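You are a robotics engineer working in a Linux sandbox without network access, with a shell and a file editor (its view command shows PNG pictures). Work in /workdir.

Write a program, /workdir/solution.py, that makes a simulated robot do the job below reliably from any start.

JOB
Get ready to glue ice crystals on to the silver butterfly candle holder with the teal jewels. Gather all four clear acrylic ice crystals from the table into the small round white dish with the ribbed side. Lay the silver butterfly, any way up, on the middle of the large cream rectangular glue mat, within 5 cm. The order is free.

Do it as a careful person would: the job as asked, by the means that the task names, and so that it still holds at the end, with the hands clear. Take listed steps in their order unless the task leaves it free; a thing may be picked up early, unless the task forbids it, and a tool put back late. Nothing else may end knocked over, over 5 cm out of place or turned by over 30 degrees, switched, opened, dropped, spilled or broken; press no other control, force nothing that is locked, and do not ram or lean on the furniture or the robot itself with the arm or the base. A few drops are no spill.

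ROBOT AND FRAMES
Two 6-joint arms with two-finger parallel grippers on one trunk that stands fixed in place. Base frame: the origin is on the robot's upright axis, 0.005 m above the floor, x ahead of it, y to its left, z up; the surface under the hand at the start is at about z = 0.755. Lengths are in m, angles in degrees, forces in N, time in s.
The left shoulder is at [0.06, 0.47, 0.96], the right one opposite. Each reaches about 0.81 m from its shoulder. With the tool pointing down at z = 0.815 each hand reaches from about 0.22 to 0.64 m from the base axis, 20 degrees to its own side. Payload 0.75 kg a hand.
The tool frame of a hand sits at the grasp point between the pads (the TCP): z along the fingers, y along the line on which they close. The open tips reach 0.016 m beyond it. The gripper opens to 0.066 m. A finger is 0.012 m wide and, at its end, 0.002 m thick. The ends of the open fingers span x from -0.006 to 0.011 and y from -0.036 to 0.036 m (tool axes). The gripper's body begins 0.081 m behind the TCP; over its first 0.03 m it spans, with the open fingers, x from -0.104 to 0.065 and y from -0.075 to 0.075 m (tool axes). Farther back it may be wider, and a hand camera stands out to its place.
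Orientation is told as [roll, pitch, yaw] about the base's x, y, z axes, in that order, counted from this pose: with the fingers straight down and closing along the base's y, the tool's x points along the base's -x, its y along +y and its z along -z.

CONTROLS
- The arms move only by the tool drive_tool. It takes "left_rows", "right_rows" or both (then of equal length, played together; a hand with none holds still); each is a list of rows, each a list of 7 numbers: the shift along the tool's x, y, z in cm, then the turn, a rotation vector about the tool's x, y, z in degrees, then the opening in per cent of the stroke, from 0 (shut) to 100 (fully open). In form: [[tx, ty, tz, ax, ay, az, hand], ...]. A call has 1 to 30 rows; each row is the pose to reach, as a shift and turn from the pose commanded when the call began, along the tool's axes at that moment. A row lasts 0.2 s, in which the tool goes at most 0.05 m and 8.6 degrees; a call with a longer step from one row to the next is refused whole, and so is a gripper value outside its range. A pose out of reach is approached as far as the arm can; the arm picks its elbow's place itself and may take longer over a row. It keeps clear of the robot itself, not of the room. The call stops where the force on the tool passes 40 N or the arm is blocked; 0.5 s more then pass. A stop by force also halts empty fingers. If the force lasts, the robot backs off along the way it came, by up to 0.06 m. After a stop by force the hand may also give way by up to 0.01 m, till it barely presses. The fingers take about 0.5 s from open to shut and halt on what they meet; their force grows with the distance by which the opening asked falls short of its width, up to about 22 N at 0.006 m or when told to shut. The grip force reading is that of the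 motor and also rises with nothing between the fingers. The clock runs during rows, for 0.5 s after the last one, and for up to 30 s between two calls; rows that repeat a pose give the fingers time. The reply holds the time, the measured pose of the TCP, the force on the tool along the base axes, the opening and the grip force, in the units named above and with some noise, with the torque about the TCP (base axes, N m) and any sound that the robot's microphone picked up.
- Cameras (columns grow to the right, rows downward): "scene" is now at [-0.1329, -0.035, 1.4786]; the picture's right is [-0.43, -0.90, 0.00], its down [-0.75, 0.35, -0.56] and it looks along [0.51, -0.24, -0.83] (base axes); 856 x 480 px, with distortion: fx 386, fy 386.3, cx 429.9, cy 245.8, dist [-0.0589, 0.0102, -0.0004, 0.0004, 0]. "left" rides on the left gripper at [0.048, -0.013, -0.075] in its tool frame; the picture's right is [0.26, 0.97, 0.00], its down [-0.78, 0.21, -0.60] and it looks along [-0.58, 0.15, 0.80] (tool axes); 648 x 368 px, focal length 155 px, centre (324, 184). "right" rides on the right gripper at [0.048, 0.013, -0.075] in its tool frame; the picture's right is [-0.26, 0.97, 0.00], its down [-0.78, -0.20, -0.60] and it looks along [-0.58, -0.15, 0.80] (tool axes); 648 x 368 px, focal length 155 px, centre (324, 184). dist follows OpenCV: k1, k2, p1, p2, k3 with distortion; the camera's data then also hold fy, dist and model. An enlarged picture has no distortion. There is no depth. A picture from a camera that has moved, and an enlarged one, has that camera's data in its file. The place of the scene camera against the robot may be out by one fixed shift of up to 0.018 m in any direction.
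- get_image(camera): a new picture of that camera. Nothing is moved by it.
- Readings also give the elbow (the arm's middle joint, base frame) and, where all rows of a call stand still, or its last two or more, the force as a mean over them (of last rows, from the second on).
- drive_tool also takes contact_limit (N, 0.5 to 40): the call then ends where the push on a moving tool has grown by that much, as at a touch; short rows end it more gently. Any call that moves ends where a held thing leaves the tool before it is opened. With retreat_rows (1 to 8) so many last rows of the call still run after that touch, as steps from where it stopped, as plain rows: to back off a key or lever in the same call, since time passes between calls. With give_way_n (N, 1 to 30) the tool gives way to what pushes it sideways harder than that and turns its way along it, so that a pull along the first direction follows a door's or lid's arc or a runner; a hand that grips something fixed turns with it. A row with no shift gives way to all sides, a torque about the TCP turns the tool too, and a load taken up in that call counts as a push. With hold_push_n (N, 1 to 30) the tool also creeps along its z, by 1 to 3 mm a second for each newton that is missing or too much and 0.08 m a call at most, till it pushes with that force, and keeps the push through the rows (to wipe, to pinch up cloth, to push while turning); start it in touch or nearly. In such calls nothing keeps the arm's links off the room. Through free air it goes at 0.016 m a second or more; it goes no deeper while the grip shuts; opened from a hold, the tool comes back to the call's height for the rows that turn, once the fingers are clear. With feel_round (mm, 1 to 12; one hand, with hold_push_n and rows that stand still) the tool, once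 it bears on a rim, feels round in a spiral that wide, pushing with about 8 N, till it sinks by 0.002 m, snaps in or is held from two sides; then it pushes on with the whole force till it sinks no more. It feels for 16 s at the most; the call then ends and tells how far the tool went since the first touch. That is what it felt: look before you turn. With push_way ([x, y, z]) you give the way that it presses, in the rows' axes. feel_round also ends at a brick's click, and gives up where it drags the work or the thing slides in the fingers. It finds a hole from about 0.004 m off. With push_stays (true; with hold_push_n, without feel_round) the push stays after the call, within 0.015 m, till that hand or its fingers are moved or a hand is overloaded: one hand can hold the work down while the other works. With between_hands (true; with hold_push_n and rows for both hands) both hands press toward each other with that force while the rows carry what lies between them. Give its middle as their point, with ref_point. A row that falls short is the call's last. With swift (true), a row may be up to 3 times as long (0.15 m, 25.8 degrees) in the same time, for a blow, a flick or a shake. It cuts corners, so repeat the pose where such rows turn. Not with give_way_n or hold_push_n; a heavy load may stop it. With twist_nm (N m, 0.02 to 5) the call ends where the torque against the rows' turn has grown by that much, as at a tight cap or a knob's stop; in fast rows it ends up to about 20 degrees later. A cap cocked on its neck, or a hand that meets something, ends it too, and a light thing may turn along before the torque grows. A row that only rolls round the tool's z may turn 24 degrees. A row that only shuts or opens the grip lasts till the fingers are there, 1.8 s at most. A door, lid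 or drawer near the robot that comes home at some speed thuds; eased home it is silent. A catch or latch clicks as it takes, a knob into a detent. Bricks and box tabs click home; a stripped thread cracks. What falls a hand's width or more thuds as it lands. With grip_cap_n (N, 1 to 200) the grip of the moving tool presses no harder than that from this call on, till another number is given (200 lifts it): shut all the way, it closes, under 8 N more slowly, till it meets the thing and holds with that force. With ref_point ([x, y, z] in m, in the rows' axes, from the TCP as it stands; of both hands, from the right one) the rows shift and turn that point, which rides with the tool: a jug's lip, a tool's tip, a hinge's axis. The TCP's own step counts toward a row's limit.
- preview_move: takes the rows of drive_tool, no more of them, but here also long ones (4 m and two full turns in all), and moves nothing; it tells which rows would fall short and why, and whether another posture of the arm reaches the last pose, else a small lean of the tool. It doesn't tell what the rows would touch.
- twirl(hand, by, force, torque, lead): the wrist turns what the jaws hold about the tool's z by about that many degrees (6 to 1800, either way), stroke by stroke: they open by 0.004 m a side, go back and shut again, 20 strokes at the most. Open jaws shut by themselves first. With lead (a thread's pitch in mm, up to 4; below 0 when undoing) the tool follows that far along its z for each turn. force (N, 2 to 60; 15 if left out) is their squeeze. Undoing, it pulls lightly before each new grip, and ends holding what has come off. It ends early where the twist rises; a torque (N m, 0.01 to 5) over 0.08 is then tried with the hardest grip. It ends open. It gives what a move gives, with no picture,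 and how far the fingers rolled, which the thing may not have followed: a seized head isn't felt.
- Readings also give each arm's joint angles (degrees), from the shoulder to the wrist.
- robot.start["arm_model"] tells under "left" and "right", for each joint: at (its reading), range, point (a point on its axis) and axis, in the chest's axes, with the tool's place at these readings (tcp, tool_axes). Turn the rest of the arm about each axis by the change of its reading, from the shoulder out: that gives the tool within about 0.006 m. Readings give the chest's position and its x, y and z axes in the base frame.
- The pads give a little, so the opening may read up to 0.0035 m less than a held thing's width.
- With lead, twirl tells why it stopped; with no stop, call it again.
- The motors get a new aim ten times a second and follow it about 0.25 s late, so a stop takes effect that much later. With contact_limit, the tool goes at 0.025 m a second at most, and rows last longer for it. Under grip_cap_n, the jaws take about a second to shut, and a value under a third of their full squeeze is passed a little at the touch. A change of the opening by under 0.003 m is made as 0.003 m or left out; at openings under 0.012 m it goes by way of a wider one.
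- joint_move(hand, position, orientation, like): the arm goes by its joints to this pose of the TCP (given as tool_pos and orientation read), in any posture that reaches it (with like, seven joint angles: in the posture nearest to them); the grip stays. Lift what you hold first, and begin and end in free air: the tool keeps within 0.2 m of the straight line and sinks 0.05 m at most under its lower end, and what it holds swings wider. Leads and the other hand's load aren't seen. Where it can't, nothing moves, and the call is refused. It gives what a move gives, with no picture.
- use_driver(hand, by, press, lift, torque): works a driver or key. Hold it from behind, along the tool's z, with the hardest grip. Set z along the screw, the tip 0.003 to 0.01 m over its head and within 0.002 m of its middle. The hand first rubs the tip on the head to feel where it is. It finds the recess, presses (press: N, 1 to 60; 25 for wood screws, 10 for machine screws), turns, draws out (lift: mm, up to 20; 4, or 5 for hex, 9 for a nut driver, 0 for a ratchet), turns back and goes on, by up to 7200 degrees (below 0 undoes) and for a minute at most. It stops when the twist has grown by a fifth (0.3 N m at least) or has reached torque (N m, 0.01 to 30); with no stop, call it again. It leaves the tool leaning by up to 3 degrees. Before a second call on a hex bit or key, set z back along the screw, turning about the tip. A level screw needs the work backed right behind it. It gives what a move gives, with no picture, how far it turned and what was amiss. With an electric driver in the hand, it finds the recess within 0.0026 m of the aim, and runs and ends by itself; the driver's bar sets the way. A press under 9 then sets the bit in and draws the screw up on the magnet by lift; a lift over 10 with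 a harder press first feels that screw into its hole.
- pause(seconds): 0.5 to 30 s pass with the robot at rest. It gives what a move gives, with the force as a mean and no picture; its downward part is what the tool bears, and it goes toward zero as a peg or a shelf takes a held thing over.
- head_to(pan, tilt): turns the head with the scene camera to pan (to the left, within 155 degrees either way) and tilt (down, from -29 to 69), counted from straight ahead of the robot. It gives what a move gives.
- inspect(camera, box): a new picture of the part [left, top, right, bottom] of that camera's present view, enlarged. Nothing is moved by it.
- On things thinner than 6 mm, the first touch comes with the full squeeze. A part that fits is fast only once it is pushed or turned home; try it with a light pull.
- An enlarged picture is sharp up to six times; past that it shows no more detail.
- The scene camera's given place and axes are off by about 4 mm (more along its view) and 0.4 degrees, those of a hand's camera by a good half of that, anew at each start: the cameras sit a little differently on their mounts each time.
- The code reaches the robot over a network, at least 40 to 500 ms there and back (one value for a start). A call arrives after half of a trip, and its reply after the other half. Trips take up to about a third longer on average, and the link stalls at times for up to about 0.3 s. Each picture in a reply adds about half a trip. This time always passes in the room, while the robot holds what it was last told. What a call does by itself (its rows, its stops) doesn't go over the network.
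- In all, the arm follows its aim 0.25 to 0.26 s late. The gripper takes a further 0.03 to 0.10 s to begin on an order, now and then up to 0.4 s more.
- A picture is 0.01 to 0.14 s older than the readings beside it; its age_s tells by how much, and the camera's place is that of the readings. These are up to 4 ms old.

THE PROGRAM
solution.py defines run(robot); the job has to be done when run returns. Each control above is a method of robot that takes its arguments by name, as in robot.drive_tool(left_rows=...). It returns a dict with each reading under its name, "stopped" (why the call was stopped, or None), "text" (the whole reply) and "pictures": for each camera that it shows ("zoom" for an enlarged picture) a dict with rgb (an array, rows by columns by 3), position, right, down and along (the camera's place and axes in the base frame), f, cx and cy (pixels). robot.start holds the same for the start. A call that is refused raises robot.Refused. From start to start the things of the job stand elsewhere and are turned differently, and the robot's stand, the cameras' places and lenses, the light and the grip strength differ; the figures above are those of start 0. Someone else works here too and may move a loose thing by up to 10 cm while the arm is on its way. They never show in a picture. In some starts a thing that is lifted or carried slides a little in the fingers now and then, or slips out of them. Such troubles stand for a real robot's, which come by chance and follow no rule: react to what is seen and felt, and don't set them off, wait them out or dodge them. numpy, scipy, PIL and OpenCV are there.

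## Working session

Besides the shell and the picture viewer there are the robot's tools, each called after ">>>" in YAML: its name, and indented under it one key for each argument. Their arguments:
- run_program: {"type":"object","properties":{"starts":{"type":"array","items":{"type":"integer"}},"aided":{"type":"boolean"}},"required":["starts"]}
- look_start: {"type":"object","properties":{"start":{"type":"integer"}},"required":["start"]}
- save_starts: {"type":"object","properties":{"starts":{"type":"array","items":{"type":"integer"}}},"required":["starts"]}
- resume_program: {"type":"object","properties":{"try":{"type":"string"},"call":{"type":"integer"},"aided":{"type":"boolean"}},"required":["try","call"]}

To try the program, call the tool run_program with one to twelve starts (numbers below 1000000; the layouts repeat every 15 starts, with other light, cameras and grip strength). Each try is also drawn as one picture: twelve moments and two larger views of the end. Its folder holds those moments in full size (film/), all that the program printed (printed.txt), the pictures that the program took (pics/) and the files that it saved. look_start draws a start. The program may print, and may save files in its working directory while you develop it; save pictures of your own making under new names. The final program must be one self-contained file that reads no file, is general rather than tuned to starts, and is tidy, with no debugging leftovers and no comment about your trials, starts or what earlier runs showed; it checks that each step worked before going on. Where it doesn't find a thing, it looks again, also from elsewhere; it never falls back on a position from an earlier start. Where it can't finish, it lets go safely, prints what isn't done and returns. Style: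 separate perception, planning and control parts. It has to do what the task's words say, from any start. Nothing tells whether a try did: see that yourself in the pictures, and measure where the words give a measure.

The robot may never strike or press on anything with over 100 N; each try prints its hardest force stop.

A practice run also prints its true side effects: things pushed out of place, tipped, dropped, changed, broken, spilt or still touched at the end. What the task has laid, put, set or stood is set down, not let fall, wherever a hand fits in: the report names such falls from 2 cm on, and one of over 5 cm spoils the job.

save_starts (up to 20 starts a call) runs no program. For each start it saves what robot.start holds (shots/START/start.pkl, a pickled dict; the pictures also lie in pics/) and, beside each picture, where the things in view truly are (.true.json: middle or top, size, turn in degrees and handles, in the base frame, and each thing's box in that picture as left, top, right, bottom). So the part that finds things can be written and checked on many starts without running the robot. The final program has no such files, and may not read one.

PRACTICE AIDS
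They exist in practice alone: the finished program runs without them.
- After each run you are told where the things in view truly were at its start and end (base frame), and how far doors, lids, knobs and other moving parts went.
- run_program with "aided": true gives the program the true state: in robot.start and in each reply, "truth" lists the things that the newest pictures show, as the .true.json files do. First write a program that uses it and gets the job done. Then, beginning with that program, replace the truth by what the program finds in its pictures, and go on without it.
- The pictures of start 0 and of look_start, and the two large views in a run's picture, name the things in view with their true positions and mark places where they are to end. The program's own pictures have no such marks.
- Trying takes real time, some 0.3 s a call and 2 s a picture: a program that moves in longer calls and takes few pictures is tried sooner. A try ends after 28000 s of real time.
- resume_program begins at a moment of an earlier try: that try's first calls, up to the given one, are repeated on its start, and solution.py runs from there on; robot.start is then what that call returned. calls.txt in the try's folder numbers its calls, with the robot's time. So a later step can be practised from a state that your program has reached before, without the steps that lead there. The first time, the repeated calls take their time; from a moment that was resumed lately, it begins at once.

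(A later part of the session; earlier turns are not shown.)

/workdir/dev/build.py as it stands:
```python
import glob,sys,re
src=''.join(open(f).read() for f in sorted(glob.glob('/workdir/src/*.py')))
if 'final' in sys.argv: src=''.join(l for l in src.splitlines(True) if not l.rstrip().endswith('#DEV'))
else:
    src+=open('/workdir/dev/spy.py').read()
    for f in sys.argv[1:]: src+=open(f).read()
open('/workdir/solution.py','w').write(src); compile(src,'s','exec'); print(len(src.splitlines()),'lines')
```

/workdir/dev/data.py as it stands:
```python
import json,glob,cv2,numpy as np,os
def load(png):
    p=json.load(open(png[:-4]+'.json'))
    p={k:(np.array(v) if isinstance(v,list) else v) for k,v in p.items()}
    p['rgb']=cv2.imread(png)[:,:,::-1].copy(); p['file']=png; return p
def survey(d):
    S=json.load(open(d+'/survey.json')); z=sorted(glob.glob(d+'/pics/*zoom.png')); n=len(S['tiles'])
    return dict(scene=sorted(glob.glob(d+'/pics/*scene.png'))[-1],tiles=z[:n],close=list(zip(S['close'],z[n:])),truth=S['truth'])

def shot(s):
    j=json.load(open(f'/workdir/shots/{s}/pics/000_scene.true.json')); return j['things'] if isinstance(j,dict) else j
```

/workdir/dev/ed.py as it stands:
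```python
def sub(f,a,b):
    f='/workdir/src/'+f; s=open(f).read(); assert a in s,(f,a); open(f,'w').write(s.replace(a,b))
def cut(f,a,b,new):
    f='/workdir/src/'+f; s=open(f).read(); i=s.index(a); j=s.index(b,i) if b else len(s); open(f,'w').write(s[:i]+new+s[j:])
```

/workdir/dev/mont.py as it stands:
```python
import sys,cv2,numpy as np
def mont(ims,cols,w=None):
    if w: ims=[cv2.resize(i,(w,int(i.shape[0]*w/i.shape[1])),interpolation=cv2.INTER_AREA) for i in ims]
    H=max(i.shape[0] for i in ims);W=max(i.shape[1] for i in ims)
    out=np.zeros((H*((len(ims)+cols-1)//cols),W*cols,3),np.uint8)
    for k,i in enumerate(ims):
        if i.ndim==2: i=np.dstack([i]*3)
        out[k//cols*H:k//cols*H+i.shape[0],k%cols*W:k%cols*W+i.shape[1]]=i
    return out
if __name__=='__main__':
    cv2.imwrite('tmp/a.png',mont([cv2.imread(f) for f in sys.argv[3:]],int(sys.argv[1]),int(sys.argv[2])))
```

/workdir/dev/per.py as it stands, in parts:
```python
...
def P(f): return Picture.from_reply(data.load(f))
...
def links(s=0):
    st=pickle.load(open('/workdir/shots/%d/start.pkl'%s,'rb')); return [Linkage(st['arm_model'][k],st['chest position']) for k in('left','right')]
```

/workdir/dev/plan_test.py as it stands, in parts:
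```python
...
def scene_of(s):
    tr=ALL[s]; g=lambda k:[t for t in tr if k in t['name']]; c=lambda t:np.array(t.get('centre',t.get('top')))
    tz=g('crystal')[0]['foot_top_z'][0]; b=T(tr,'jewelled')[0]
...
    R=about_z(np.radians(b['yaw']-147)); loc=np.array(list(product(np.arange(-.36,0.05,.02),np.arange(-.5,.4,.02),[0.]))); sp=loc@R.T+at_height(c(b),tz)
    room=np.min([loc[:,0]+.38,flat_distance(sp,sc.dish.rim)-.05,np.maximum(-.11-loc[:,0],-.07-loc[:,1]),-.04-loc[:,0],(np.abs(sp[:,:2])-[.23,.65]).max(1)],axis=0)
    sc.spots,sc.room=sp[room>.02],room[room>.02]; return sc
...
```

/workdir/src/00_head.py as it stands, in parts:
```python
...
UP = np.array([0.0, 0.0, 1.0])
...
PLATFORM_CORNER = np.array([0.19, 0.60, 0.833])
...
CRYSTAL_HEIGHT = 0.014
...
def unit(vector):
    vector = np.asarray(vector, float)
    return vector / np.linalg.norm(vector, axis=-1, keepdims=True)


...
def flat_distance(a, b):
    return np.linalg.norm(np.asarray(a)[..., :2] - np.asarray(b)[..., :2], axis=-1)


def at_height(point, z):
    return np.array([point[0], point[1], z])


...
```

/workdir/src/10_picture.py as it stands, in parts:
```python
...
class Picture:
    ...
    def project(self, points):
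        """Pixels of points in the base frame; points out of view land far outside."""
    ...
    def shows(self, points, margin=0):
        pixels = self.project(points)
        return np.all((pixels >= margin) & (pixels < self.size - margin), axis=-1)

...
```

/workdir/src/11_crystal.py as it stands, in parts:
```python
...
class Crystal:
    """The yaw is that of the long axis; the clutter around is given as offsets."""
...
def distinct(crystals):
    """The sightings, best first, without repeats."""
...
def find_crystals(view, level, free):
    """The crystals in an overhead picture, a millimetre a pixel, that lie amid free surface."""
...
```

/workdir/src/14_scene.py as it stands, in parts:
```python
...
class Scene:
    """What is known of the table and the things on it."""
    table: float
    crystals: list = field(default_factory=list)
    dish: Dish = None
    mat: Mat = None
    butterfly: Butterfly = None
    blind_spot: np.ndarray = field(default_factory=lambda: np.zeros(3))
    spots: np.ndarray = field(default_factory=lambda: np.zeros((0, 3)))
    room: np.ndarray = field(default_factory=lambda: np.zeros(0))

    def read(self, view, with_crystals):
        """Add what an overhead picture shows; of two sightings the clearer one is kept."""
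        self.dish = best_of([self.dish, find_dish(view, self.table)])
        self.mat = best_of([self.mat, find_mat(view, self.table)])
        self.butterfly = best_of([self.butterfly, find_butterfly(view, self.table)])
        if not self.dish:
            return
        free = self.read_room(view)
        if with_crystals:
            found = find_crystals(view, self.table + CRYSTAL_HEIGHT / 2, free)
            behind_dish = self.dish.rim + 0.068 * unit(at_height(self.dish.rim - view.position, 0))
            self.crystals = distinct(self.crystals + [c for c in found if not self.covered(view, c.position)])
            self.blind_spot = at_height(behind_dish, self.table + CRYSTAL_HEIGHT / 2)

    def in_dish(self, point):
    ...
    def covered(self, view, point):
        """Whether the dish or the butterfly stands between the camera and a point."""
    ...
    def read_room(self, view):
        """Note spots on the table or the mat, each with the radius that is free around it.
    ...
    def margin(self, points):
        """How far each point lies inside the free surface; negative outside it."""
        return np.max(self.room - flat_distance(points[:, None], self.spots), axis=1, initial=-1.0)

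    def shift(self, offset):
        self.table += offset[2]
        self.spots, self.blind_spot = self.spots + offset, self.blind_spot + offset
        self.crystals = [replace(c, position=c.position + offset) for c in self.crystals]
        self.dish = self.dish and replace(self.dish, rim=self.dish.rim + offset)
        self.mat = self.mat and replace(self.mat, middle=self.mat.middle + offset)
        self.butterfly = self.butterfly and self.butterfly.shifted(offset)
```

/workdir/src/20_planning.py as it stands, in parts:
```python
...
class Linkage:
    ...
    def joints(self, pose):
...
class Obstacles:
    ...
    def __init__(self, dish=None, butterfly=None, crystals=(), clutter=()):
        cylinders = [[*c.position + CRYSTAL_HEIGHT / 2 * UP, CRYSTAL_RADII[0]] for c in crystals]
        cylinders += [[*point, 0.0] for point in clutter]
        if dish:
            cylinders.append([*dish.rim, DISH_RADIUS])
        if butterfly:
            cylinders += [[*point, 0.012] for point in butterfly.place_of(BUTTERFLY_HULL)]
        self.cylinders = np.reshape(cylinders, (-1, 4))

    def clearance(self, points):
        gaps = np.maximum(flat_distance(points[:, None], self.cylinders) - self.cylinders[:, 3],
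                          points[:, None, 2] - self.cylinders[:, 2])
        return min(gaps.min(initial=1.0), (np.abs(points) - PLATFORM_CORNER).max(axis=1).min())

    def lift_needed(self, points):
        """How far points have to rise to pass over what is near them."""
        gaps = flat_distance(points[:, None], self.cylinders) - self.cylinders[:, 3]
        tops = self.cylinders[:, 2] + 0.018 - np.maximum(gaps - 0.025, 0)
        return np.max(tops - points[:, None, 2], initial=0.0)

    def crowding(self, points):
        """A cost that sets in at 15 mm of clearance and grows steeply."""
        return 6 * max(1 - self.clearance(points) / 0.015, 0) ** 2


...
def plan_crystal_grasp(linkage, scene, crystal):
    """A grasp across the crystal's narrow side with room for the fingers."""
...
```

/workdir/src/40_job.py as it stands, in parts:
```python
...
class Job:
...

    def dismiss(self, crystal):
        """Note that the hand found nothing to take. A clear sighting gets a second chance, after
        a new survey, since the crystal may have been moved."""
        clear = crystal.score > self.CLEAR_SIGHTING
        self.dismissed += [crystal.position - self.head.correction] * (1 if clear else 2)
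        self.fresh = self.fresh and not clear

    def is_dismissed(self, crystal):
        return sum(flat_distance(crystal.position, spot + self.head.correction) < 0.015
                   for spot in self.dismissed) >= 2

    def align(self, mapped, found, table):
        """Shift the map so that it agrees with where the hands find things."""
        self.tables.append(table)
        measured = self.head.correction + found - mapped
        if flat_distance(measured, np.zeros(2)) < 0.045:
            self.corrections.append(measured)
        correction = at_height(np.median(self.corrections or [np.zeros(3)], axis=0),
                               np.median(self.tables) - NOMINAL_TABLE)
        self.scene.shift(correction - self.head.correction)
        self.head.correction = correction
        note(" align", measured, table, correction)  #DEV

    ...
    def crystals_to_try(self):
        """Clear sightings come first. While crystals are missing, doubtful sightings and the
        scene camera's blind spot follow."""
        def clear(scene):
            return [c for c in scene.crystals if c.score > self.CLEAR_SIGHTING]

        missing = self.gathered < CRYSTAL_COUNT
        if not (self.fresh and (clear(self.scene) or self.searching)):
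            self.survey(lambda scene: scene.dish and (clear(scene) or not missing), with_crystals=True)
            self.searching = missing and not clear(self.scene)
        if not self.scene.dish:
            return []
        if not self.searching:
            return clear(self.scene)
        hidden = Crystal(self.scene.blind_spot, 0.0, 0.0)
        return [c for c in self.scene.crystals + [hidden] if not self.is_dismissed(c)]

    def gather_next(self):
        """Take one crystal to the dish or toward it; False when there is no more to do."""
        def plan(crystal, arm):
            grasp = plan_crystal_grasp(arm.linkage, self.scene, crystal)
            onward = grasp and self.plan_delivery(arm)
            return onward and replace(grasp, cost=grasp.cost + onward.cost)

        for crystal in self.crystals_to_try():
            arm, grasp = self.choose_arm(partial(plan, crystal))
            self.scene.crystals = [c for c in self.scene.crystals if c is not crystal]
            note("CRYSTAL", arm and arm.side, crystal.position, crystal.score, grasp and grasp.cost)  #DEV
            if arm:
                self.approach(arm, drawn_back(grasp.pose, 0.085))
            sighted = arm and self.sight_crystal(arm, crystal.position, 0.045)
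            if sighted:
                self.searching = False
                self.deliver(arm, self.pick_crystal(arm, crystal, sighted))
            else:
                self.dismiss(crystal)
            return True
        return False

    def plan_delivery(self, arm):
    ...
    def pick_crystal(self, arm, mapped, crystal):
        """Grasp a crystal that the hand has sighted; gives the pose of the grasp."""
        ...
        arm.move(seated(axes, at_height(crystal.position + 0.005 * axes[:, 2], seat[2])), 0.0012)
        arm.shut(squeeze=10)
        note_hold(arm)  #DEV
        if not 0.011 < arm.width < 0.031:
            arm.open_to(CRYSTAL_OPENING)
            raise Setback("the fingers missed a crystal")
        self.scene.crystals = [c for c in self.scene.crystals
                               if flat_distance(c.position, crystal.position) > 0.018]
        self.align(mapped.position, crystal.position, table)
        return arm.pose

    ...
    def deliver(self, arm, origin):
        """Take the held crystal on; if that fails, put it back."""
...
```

View /workdir/tmp/m.png

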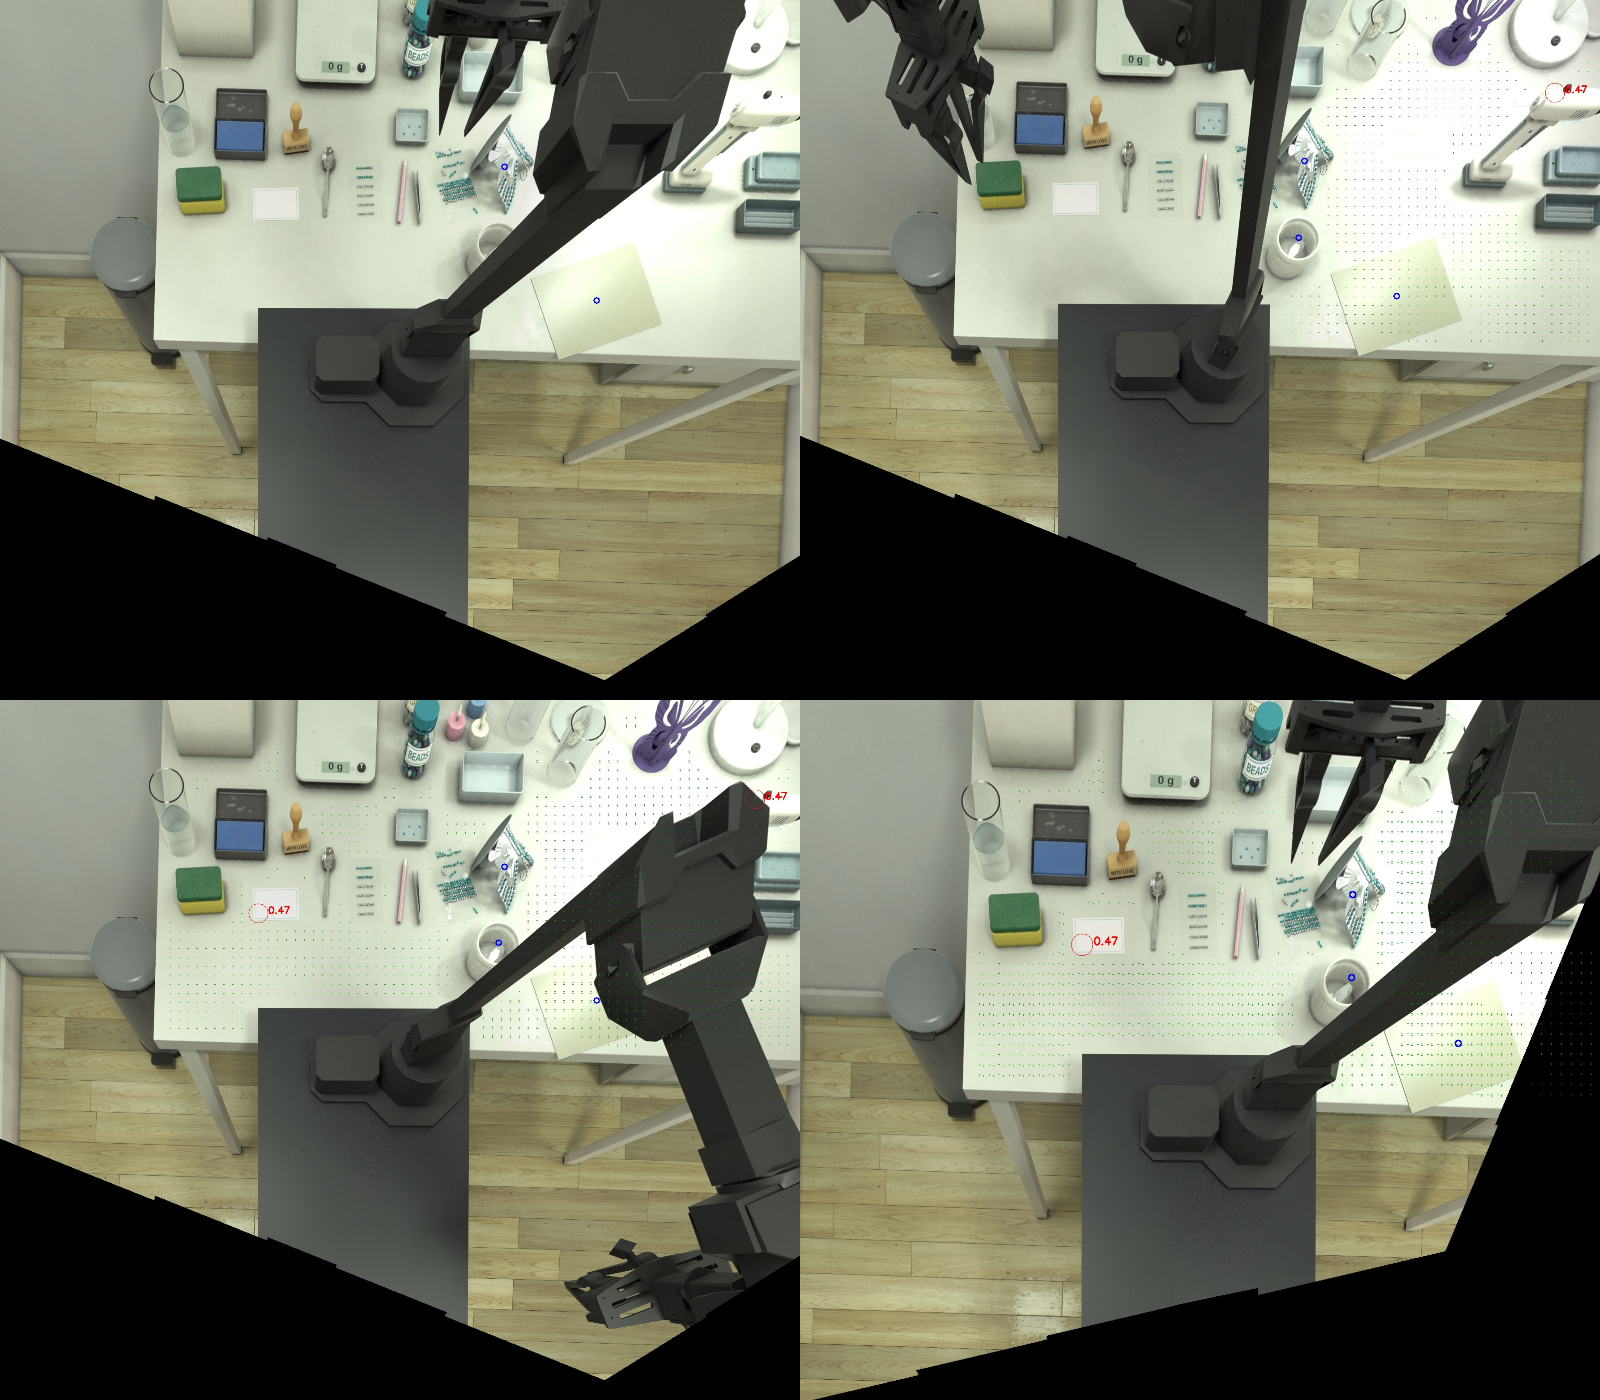

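```bash
cd /workdir && cat dev/plan_test.py; cat dev/per.py; ls shots/16 shots/16/pics; python3 - <<'E'
import json,glob
for s in (1,16,31,46,61,76,91):
    T={}
    for f in glob.glob(f'shots/{s}/pics/*.true.json'):
        j=json.load(open(f))
        for t in (j if isinstance(j,list) else j.get('things',[])):
            if any(k in t['name'] for k in('crystal','bead dish','jewelled')): T[t['name']]=t.get('centre',t.get('top'))
    print(s,T)
E
```

```text
from per import *
ALL,G=pickle.load(open('tmp/all.pkl','rb'))
def scene_of(s):
    tr=ALL[s]; g=lambda k:[t for t in tr if k in t['name']]; c=lambda t:np.array(t.get('centre',t.get('top')))
    tz=g('crystal')[0]['foot_top_z'][0]; b=T(tr,'jewelled')[0]
    ax=about_z(np.radians(b['yaw']+90))@RESTING_AXES; m=T(tr,'mat')[0]
    sc=Scene(tz,[Crystal(c(t),np.radians(t['yaw']),1.) for t in g('crystal')],Dish(at_height(c(g('bead dish')[0]),tz+.046),1),Mat(c(m),np.radians(m['yaw']),1),Butterfly(c(b)-ax@BUTTERFLY_MIDDLE,ax,1))
    R=about_z(np.radians(b['yaw']-147)); loc=np.array(list(product(np.arange(-.36,0.05,.02),np.arange(-.5,.4,.02),[0.]))); sp=loc@R.T+at_height(c(b),tz)
    room=np.min([loc[:,0]+.38,flat_distance(sp,sc.dish.rim)-.05,np.maximum(-.11-loc[:,0],-.07-loc[:,1]),-.04-loc[:,0],(np.abs(sp[:,:2])-[.23,.65]).max(1)],axis=0)
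    sc.spots,sc.room=sp[room>.02],room[room>.02]; return sc
if __name__=='__main__':
  st=pickle.load(open('shots/0/start.pkl','rb')); L=[Linkage(st['arm_model'][k],st['chest position']) for k in('left','right')]
  lean=lambda p:round(np.degrees(np.arccos(-p.axes[2,2])))
  for g in G:
    s=g[0]; sc=scene_of(s); t0=time.time(); f=lambda c:'%.1f@%d'%(c.cost,lean(c.pose)) if c else '-'
    o=['%2d'%s,'dish','/'.join(f(plan_crystal_release(l,sc)) for l in L),'cr']+['/'.join(f(plan_crystal_grasp(l,sc,c)) for l in L) for c in sc.crystals]+['rel',f(plan_crystal_relay(*L,sc)),'| bf']
    if 'short' in sys.argv: o=o[:1]
    b=sc.butterfly
    for k in range(3):
        ps=[(p,i) for i,l in enumerate(L) if (p:=plan_pinch(l,L,sc,b))]
        if not ps: o.append('NONE'); break
        p,i=min(ps,key=lambda x:x[0].cost); q=b@p.meeting@p.holding.inverse(); sk=np.degrees(np.linalg.norm(b.turn_to(q))); b=Butterfly(q.position,q.axes); y=plan_laying(L[i],L,sc,b,p.holding); n=y.pose@p.holding.inverse(); tn=np.degrees(np.linalg.norm(b.turn_to(n))); b=Butterfly(n.position,n.axes); off=flat_distance(b.middle,sc.mat.middle)
        o.append('%s sk%.0f %.1f@%d t%d lift%.0f off%.0f;'%('LR'[i],sk,p.cost,lean(y.pose),tn,1000*(y.path[0].position[2]-y.pose.position[2]),off*1000))
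        if off<.03: break
    print(*o,'%.0fs'%(time.time()-t0))
import glob,sys,time,pickle
sys.path.insert(0,'/workdir/dev')
import data
from mont import mont
exec(''.join(open(f).read() for f in sorted(glob.glob('/workdir/src/*.py'))))
np.set_printoptions(suppress=True,linewidth=200,precision=4)
def P(f): return Picture.from_reply(data.load(f))
def T(truth,k): return [t for t in truth if k in t['name'] and 'centre' in t]
def u8(rgb): return np.ascontiguousarray(np.clip(rgb,0,255).astype(np.uint8)[:,:,::-1])
def stretch(rgb,k=700):
    l=np.log(rgb+2); return u8(128+(l-np.median(l,(0,1)))*k)
def poly(im,uv,c=(0,0,255)): cv2.polylines(im,[np.int32(np.round(uv))],True,c,1)
def txt(im,s,y=12): cv2.putText(im,s,(2,y),0,0.4,(0,255,255),1)
def files(d):
    calls=[int(l.split()[0]) for l in open(d+'/calls.txt') if l.split()[3] in('inspect','get_image')]
    F=sorted((f for f in glob.glob(d+'/pics/*.png') if '/000_' not in f),key=lambda f:int(f.split('/')[-1].split('_')[0]))
    return dict(zip(calls,F))
def seen(pattern,kind):
    for d in sorted(sum((glob.glob('/workdir/runs/'+p) for p in pattern.split()),[])):
        try: S=pickle.load(open(d+'/seen.pkl','rb'))
        except FileNotFoundError: continue
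        F=files(d)
        for e in S:
            if e['kind']==kind and e['call'] in F: yield dict(e,file=F[e['call']],tag=d.split('/')[-1].replace('start','')+':%d'%e['call'],dir=d)
def pic(e): return replace(P(e['file']),position=e['position'])
def mosaic(e):
    F=files(e['dir']); ps=[P(F[c]) for c in sorted(F) if e['first']<=c<=e['call']]
    off=Pose(e['position']-ps[0].position,np.eye(3)); ps=[p.carried_by(off) for p in ps]; c=e['corners']
    return stitch(ps[0],ps[1:],c.min(0),c.max(0),0.001)
def links(s=0):
    st=pickle.load(open('/workdir/shots/%d/start.pkl'%s,'rb')); return [Linkage(st['arm_model'][k],st['chest position']) for k in('left','right')]
shots/16:
pics
start.pkl

shots/16/pics:
000_left.json
000_left.png
000_left.true.json
000_right.json
000_right.png
000_right.true.json
000_scene.json
000_scene.png
000_scene.true.json
1 {'acrylic ice crystal': [0.279, 0.138, 0.761], 'bead dish': [0.417, 0.167, 0.777], 'jewelled butterfly candle holder': [0.612, 0.132, 0.772]}
16 {'acrylic ice crystal': [0.272, 0.617, 0.769], 'bead dish': [0.243, 0.755, 0.785], 'jewelled butterfly candle holder': [0.278, 0.95, 0.78]}
31 {'acrylic ice crystal': [0.272, 0.617, 0.767], 'bead dish': [0.243, 0.755, 0.768], 'jewelled butterfly candle holder': [0.278, 0.95, 0.778]}
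46 {'acrylic ice crystal': [0.279, 0.138, 0.772], 'bead dish': [0.417, 0.167, 0.788], 'jewelled butterfly candle holder': [0.612, 0.132, 0.784]}
61 {'acrylic ice crystal': [0.272, 0.617, 0.771], 'bead dish': [0.243, 0.755, 0.772], 'jewelled butterfly candle holder': [0.278, 0.95, 0.783]}
76 {'acrylic ice crystal': [0.279, 0.138, 0.773], 'bead dish': [0.417, 0.167, 0.788], 'jewelled butterfly candle holder': [0.612, 0.132, 0.784]}
91 {'acrylic ice crystal': [0.279, 0.138, 0.76], 'bead dish': [0.417, 0.167, 0.776], 'jewelled butterfly candle holder': [0.612, 0.132, 0.771]}
```

```bash
cd /workdir && cat > dev/t16.py <<'E'
from plan_test import *
L=links(16); sc=scene_of(16)
lean=lambda p:round(np.degrees(np.arccos(-p.axes[2,2])))
for c in sc.crystals:
    p=plan_crystal_grasp(L[0],sc,c); print(c.position,np.degrees(c.yaw),p and (p.cost,lean(p.pose),np.degrees(L[0].joints(p.pose)).round()))
sc.crystals=[]
for y in np.arange(0.68,0.0,-0.03):
    print('%.2f'%y,*['%4s'%('%.1f'%p.cost if (p:=plan_crystal_grasp(L[0],sc,Crystal(np.array([x,y,0.765]),0,0))) else '-') for x in np.arange(-0.1,0.3,0.03)])
# how near to the platform crystals get
for g in G:
    s=scene_of(g[0]); print(g,sorted(round(float((np.abs(c.position[:2])-PLATFORM_CORNER[:2]).max()),3) for c in s.crystals)[:2],end='; ')
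E
PYTHONPATH=dev python3 dev/t16.py
```

```text
Traceback (most recent call last):
  File "/workdir/dev/t16.py", line 1, in <module>
    from plan_test import *
  File "/workdir/dev/plan_test.py", line 1, in <module>
    from per import *
  File "/workdir/dev/per.py", line 3, in <module>
    import data
  File "/workdir/dev/data.py", line 1, in <module>
    import json,glob,cv2,numpy as np,os
ModuleNotFoundError: No module named 'cv2'
```

View /workdir/runs/013_start16/film.png

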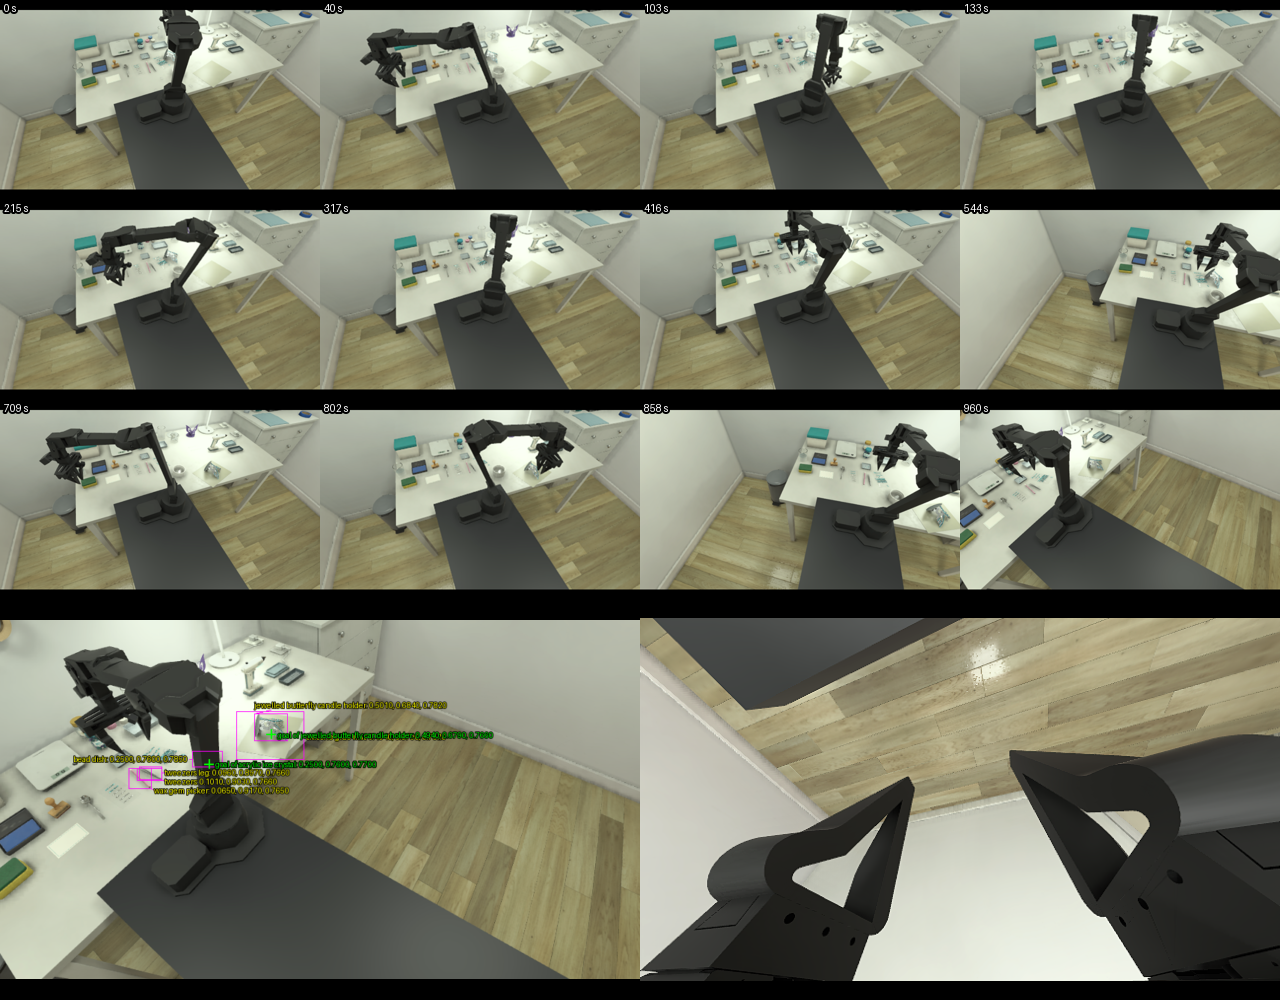

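```bash
cd /workdir && python3 dev/t16.py
```

```text
[0.112 0.76  0.769] 93.0 (np.float64(0.021223723695021346), 0, array([ 80.,  27., 121.,   0.,  32., -10.]))
[0.034 0.67  0.769] 56.0 (np.float64(0.12722298377657829), 6, array([ 93.,  18., 137.,   7.,  30.,  30.]))
[0.185 0.614 0.769] 55.0 (np.float64(0.8063644081124545), 18, array([ 54.,  24., 130.,  -7.,  43.,  -9.]))
[0.272 0.617 0.769] -62.0 (np.float64(0.18807331509945321), 6, array([ 40.,  23., 128., -11.,  31., -65.]))
0.68  0.1  0.1  0.2  0.2  0.3  0.4  0.3  0.3  0.2  0.1  0.8  2.0  1.8  0.5
0.65  1.6  1.6  1.6  1.6  1.6  1.6  1.6  1.6  1.7  1.6  0.4  0.1  0.1  0.0
0.62  3.6  3.4  3.7  3.9  3.9  3.8  3.6  3.5  3.5  3.7  1.2  0.1  0.1  0.1
0.59    -    -    -    -    -    -    -    -    - 13.7  2.1  0.1  0.1  0.1
0.56    -    -    -    -    -    -    -    -    -    -  7.2  0.2  0.1  0.1
0.53    -    -    -    -    -    -    -    -    -    -  7.4  0.3  0.1  0.1
0.50    -    -    -    -    -    -    -    -    -    -  7.0  0.3  0.1  0.1
0.47    -    -    -    -    -    -    -    -    -    -  6.4  0.3  0.1  0.1
0.44    -    -    -    -    -    -    -    -    -    -  7.1  0.3  0.1  0.1
0.41    -    -    -    -    -    -    -    -    -    -  7.5  0.3  0.1  0.1
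0.38    -    -    -    -    -    -    -    -    -    -  7.3  0.2  0.1  0.1
0.35    -    -    -    -    -    -    -    -    -    -  6.5  0.1  0.1  0.1
0.32    -    -    -    -    -    -    -    -    -    -  7.3  0.1  0.1  0.1
0.29    -    -    -    -    -    -    -    -    -    -  7.0  0.1  0.1  0.0
0.26    -    -    -    -    -    -    -    -    -    -  7.6  0.1  0.1  0.0
0.23    -    -    -    -    -    -    -    -    -    -  6.3  0.1  0.0  0.0
0.20    -    -    -    -    -    -    -    -    -    -  7.2  0.1  0.0  0.0
0.17    -    -    -    -    -    -    -    -    -    -  8.1  0.1  0.1  0.0
0.14    -    -    -    -    -    -    -    -    -    -  7.3  0.1  0.1  0.0
0.11    -    -    -    -    -    -    -    -    -    -  6.7  0.1  0.1  0.1
0.08    -    -    -    -    -    -    -    -    -    -  6.4  0.1  0.1  0.1
0.05    -    -    -    -    -    -    -    -    -    -  6.9  0.1  0.1  0.1
0.02    -    -    -    -    -    -    -    -    -    -  7.3  0.1  0.1  0.1
[0] [0.068, 0.147]; [1, 46, 76, 91] [0.086, 0.089]; [2] [0.119, 0.137]; [3, 48] [0.037, 0.127]; [4, 34, 79] [0.127, 0.193]; [5, 20, 35, 50, 65, 80] [0.103, 0.12]; [6, 51, 81] [0.145, 0.186]; [7, 22, 37, 67, 82] [0.053, 0.13]; [8] [0.215, 0.257]; [9, 54, 69] [0.101, 0.11]; [10, 55] [0.159, 0.213]; [11, 71] [0.27, 0.357]; [12] [0.129, 0.246]; [13, 28, 43, 58, 73, 88] [0.115, 0.119]; [14, 59] [0.228, 0.236]; [15, 75, 90] [0.1, 0.179]; [16, 31, 61] [0.014, 0.07]; [17, 32, 47, 62, 77, 92] [0.09, 0.118]; [18, 33, 63] [0.084, 0.175]; [19, 49] [0.11, 0.175]; [21, 36, 66] [0.087, 0.127]; [23, 38, 53] [0.126, 0.168]; [24, 84] [0.055, 0.064]; [25, 40] [0.061, 0.114]; [26, 41, 56] [0.065, 0.104]; [27, 42, 57, 72, 87] [0.104, 0.221]; [29, 44, 74, 89] [0.172, 0.181]; [30, 60] [0.191, 0.27]; [39] [0.048, 0.056]; [45] [0.198, 0.208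]; [52] [0.102, 0.178]; [64, 94] [0.073, 0.139]; [68, 83] [0.065, 0.065]; [70, 85] [0.111, 0.164]; [78] [0.067, 0.158]; [86] [0.07, 0.108]; [93] [0.02, 0.111]; 
```

```bash
cd /workdir && cat > dev/t17.py <<'E'
from plan_test import *
D=[];B=[]
for s in range(95):
    sc=scene_of(s); p=P(f'shots/{s}/pics/000_scene.png')
    for c in sc.crystals:
        D.append(flat_distance(c.position,sc.dish.rim)); u=p.project(c.position).round().astype(int)
        if p.shows(c.position,6): B.append((float(np.median(p.rgb[u[1]-5:u[1]+6,u[0]-5:u[0]+6].min(2))),s))
print(np.percentile(D,[0,5,50,95,100])); print(sorted(B)[::-1][:25])
E
python3 dev/t17.py
```

```text
[0.0782 0.0989 0.1825 0.303  0.3473]
[(239.0, 52), (237.0, 52), (227.0, 52), (219.0, 52), (214.0, 2), (213.0, 16), (212.0, 10), (210.0, 2), (209.0, 79), (208.0, 2), (207.0, 75), (207.0, 16), (207.0, 2), (205.0, 79), (205.0, 75), (205.0, 71), (205.0, 10), (204.0, 75), (202.0, 75), (202.0, 10), (201.0, 71), (201.0, 27), (201.0, 27), (199.0, 71), (199.0, 27)]
```

```bash
cd /workdir && cat dev/ed.py && cd dev && python3 - <<'E'
from ed import *
sub('14_scene.py','''    blind_spot: np.ndarray = field(default_factory=lambda: np.zeros(3))
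''','''    camera: np.ndarray = None
''')
sub('14_scene.py','''        free = self.read_room(view)
        if with_crystals:
            found = find_crystals(view, self.table + CRYSTAL_HEIGHT / 2, free)
            behind_dish = self.dish.rim + 0.068 * unit(at_height(self.dish.rim - view.position, 0))
            self.crystals = distinct(self.crystals + [c for c in found if not self.covered(view, c.position)])
            self.blind_spot = at_height(behind_dish, self.table + CRYSTAL_HEIGHT / 2)
''','''        self.camera, free = view.position, self.read_room(view)
        if with_crystals:
            found = find_crystals(view, self.table + CRYSTAL_HEIGHT / 2, free)
            self.crystals = distinct(self.crystals + [c for c in found if not self.covered(view, c.position)])

    def blind_spots(self):
        """Places on the table that the dish or the robot's platform hides from the scene camera."""
        behind_dish = self.dish.rim + 0.068 * unit(at_height(self.dish.rim - self.camera, 0))
        x, y = PLATFORM_CORNER[:2] + 0.035
        border = np.array([(x, v, 0) for v in np.linspace(-y, y, 21)]
                          + [(u, v, 0) for u in np.linspace(-x, x, 8)[:-1] for v in (-y, y)])
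        border = border[(self.margin(border) > -0.07) & (flat_distance(border, self.dish.rim) < 0.4)]
        spots = sorted([behind_dish, *border], key=lambda spot: flat_distance(spot, self.dish.rim))
        return [at_height(spot, self.table + CRYSTAL_HEIGHT / 2) for spot in spots]
''')
sub('14_scene.py','''        self.spots, self.blind_spot = self.spots + offset, self.blind_spot + offset
''','''        self.spots = self.spots + offset
''')
sub('20_planning.py','''        self.cylinders = np.reshape(cylinders, (-1, 4))

    def clearance(self, points):
        gaps = np.maximum(flat_distance(points[:, None], self.cylinders) - self.cylinders[:, 3],
                          points[:, None, 2] - self.cylinders[:, 2])
        return min(gaps.min(initial=1.0), (np.abs(points) - PLATFORM_CORNER).max(axis=1).min())

    def lift_needed(self, points):
        """How far points have to rise to pass over what is near them."""
        gaps = flat_distance(points[:, None], self.cylinders) - self.cylinders[:, 3]
        tops = self.cylinders[:, 2] + 0.018 - np.maximum(gaps - 0.025, 0)
        return np.max(tops - points[:, None, 2], initial=0.0)
''','''        self.cylinders = np.reshape(cylinders, (-1, 4))

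    def gaps(self, points):
        """How far each point is beside and above each obstacle."""
        platform = np.abs(points) - PLATFORM_CORNER
        beside = flat_distance(points[:, None], self.cylinders) - self.cylinders[:, 3]
        above = points[:, None, 2] - self.cylinders[:, 2]
        return np.c_[beside, platform[:, :2].max(axis=1)], np.c_[above, platform[:, 2]]

    def clearance(self, points):
        return np.maximum(*self.gaps(points)).min()

    def lift_needed(self, points):
        """How far points have to rise to pass over what is near them."""
        beside, above = self.gaps(points)
        return np.max(0.018 - above - 1.5 * np.maximum(beside - 0.025, 0), initial=0.0)
''')
sub('40_job.py','''        hidden = Crystal(self.scene.blind_spot, 0.0, 0.0)
        return [c for c in self.scene.crystals + [hidden] if not self.is_dismissed(c)]
''','''        hidden = [Crystal(spot, 0.0, 0.0) for spot in self.scene.blind_spots()]
        return [c for c in self.scene.crystals + hidden if not self.is_dismissed(c)]
''')
sub('40_job.py','''scene camera's blind spot follow''','''scene camera's blind spots follow''')
sub('40_job.py','''                self.deliver(arm, self.pick_crystal(arm, crystal, sighted))
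            else:
                self.dismiss(crystal)
            return True
''','''                self.deliver(arm, self.pick_crystal(arm, crystal, sighted))
            else:
                self.dismiss(crystal)
            if sighted or not (self.searching and self.fresh):
                return True
''')
E
```

```text
def sub(f,a,b):
    f='/workdir/src/'+f; s=open(f).read(); assert a in s,(f,a); open(f,'w').write(s.replace(a,b))
def cut(f,a,b,new):
    f='/workdir/src/'+f; s=open(f).read(); i=s.index(a); j=s.index(b,i) if b else len(s); open(f,'w').write(s[:i]+new+s[j:])
```

```bash
cd /workdir/dev && python3 - <<'E'
from ed import *
cut('40_job.py','    def dismiss(self, crystal):','    def is_dismissed','''    def dismiss(self, crystal):
        """Note that the hand found nothing to take. A clear sighting gets a second chance, after
        a new survey, since the crystal may have been moved or the map wrongly aligned."""
        clear = crystal.score > self.CLEAR_SIGHTING
        self.dismissed += [crystal.position - self.head.correction] * (1 if clear else 2)
        self.fresh = self.fresh and not clear
        if clear and len(self.corrections) == 1:
            self.corrections, self.head.correction = [], self.head.correction * UP

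''')
sub('40_job.py','''        measured = self.head.correction + found - mapped
        if flat_distance(measured, np.zeros(2)) < 0.045:''','''        measured = self.head.correction + found.position - mapped.position
        if mapped.score > 0 and flat_distance(measured, np.zeros(2)) < 0.045:''')
sub('40_job.py','''        self.align(mapped.position, crystal.position, table)''','''        self.align(mapped, crystal, table)''')
E
cd .. && python3 dev/build.py
```

```text
1745 lines
```

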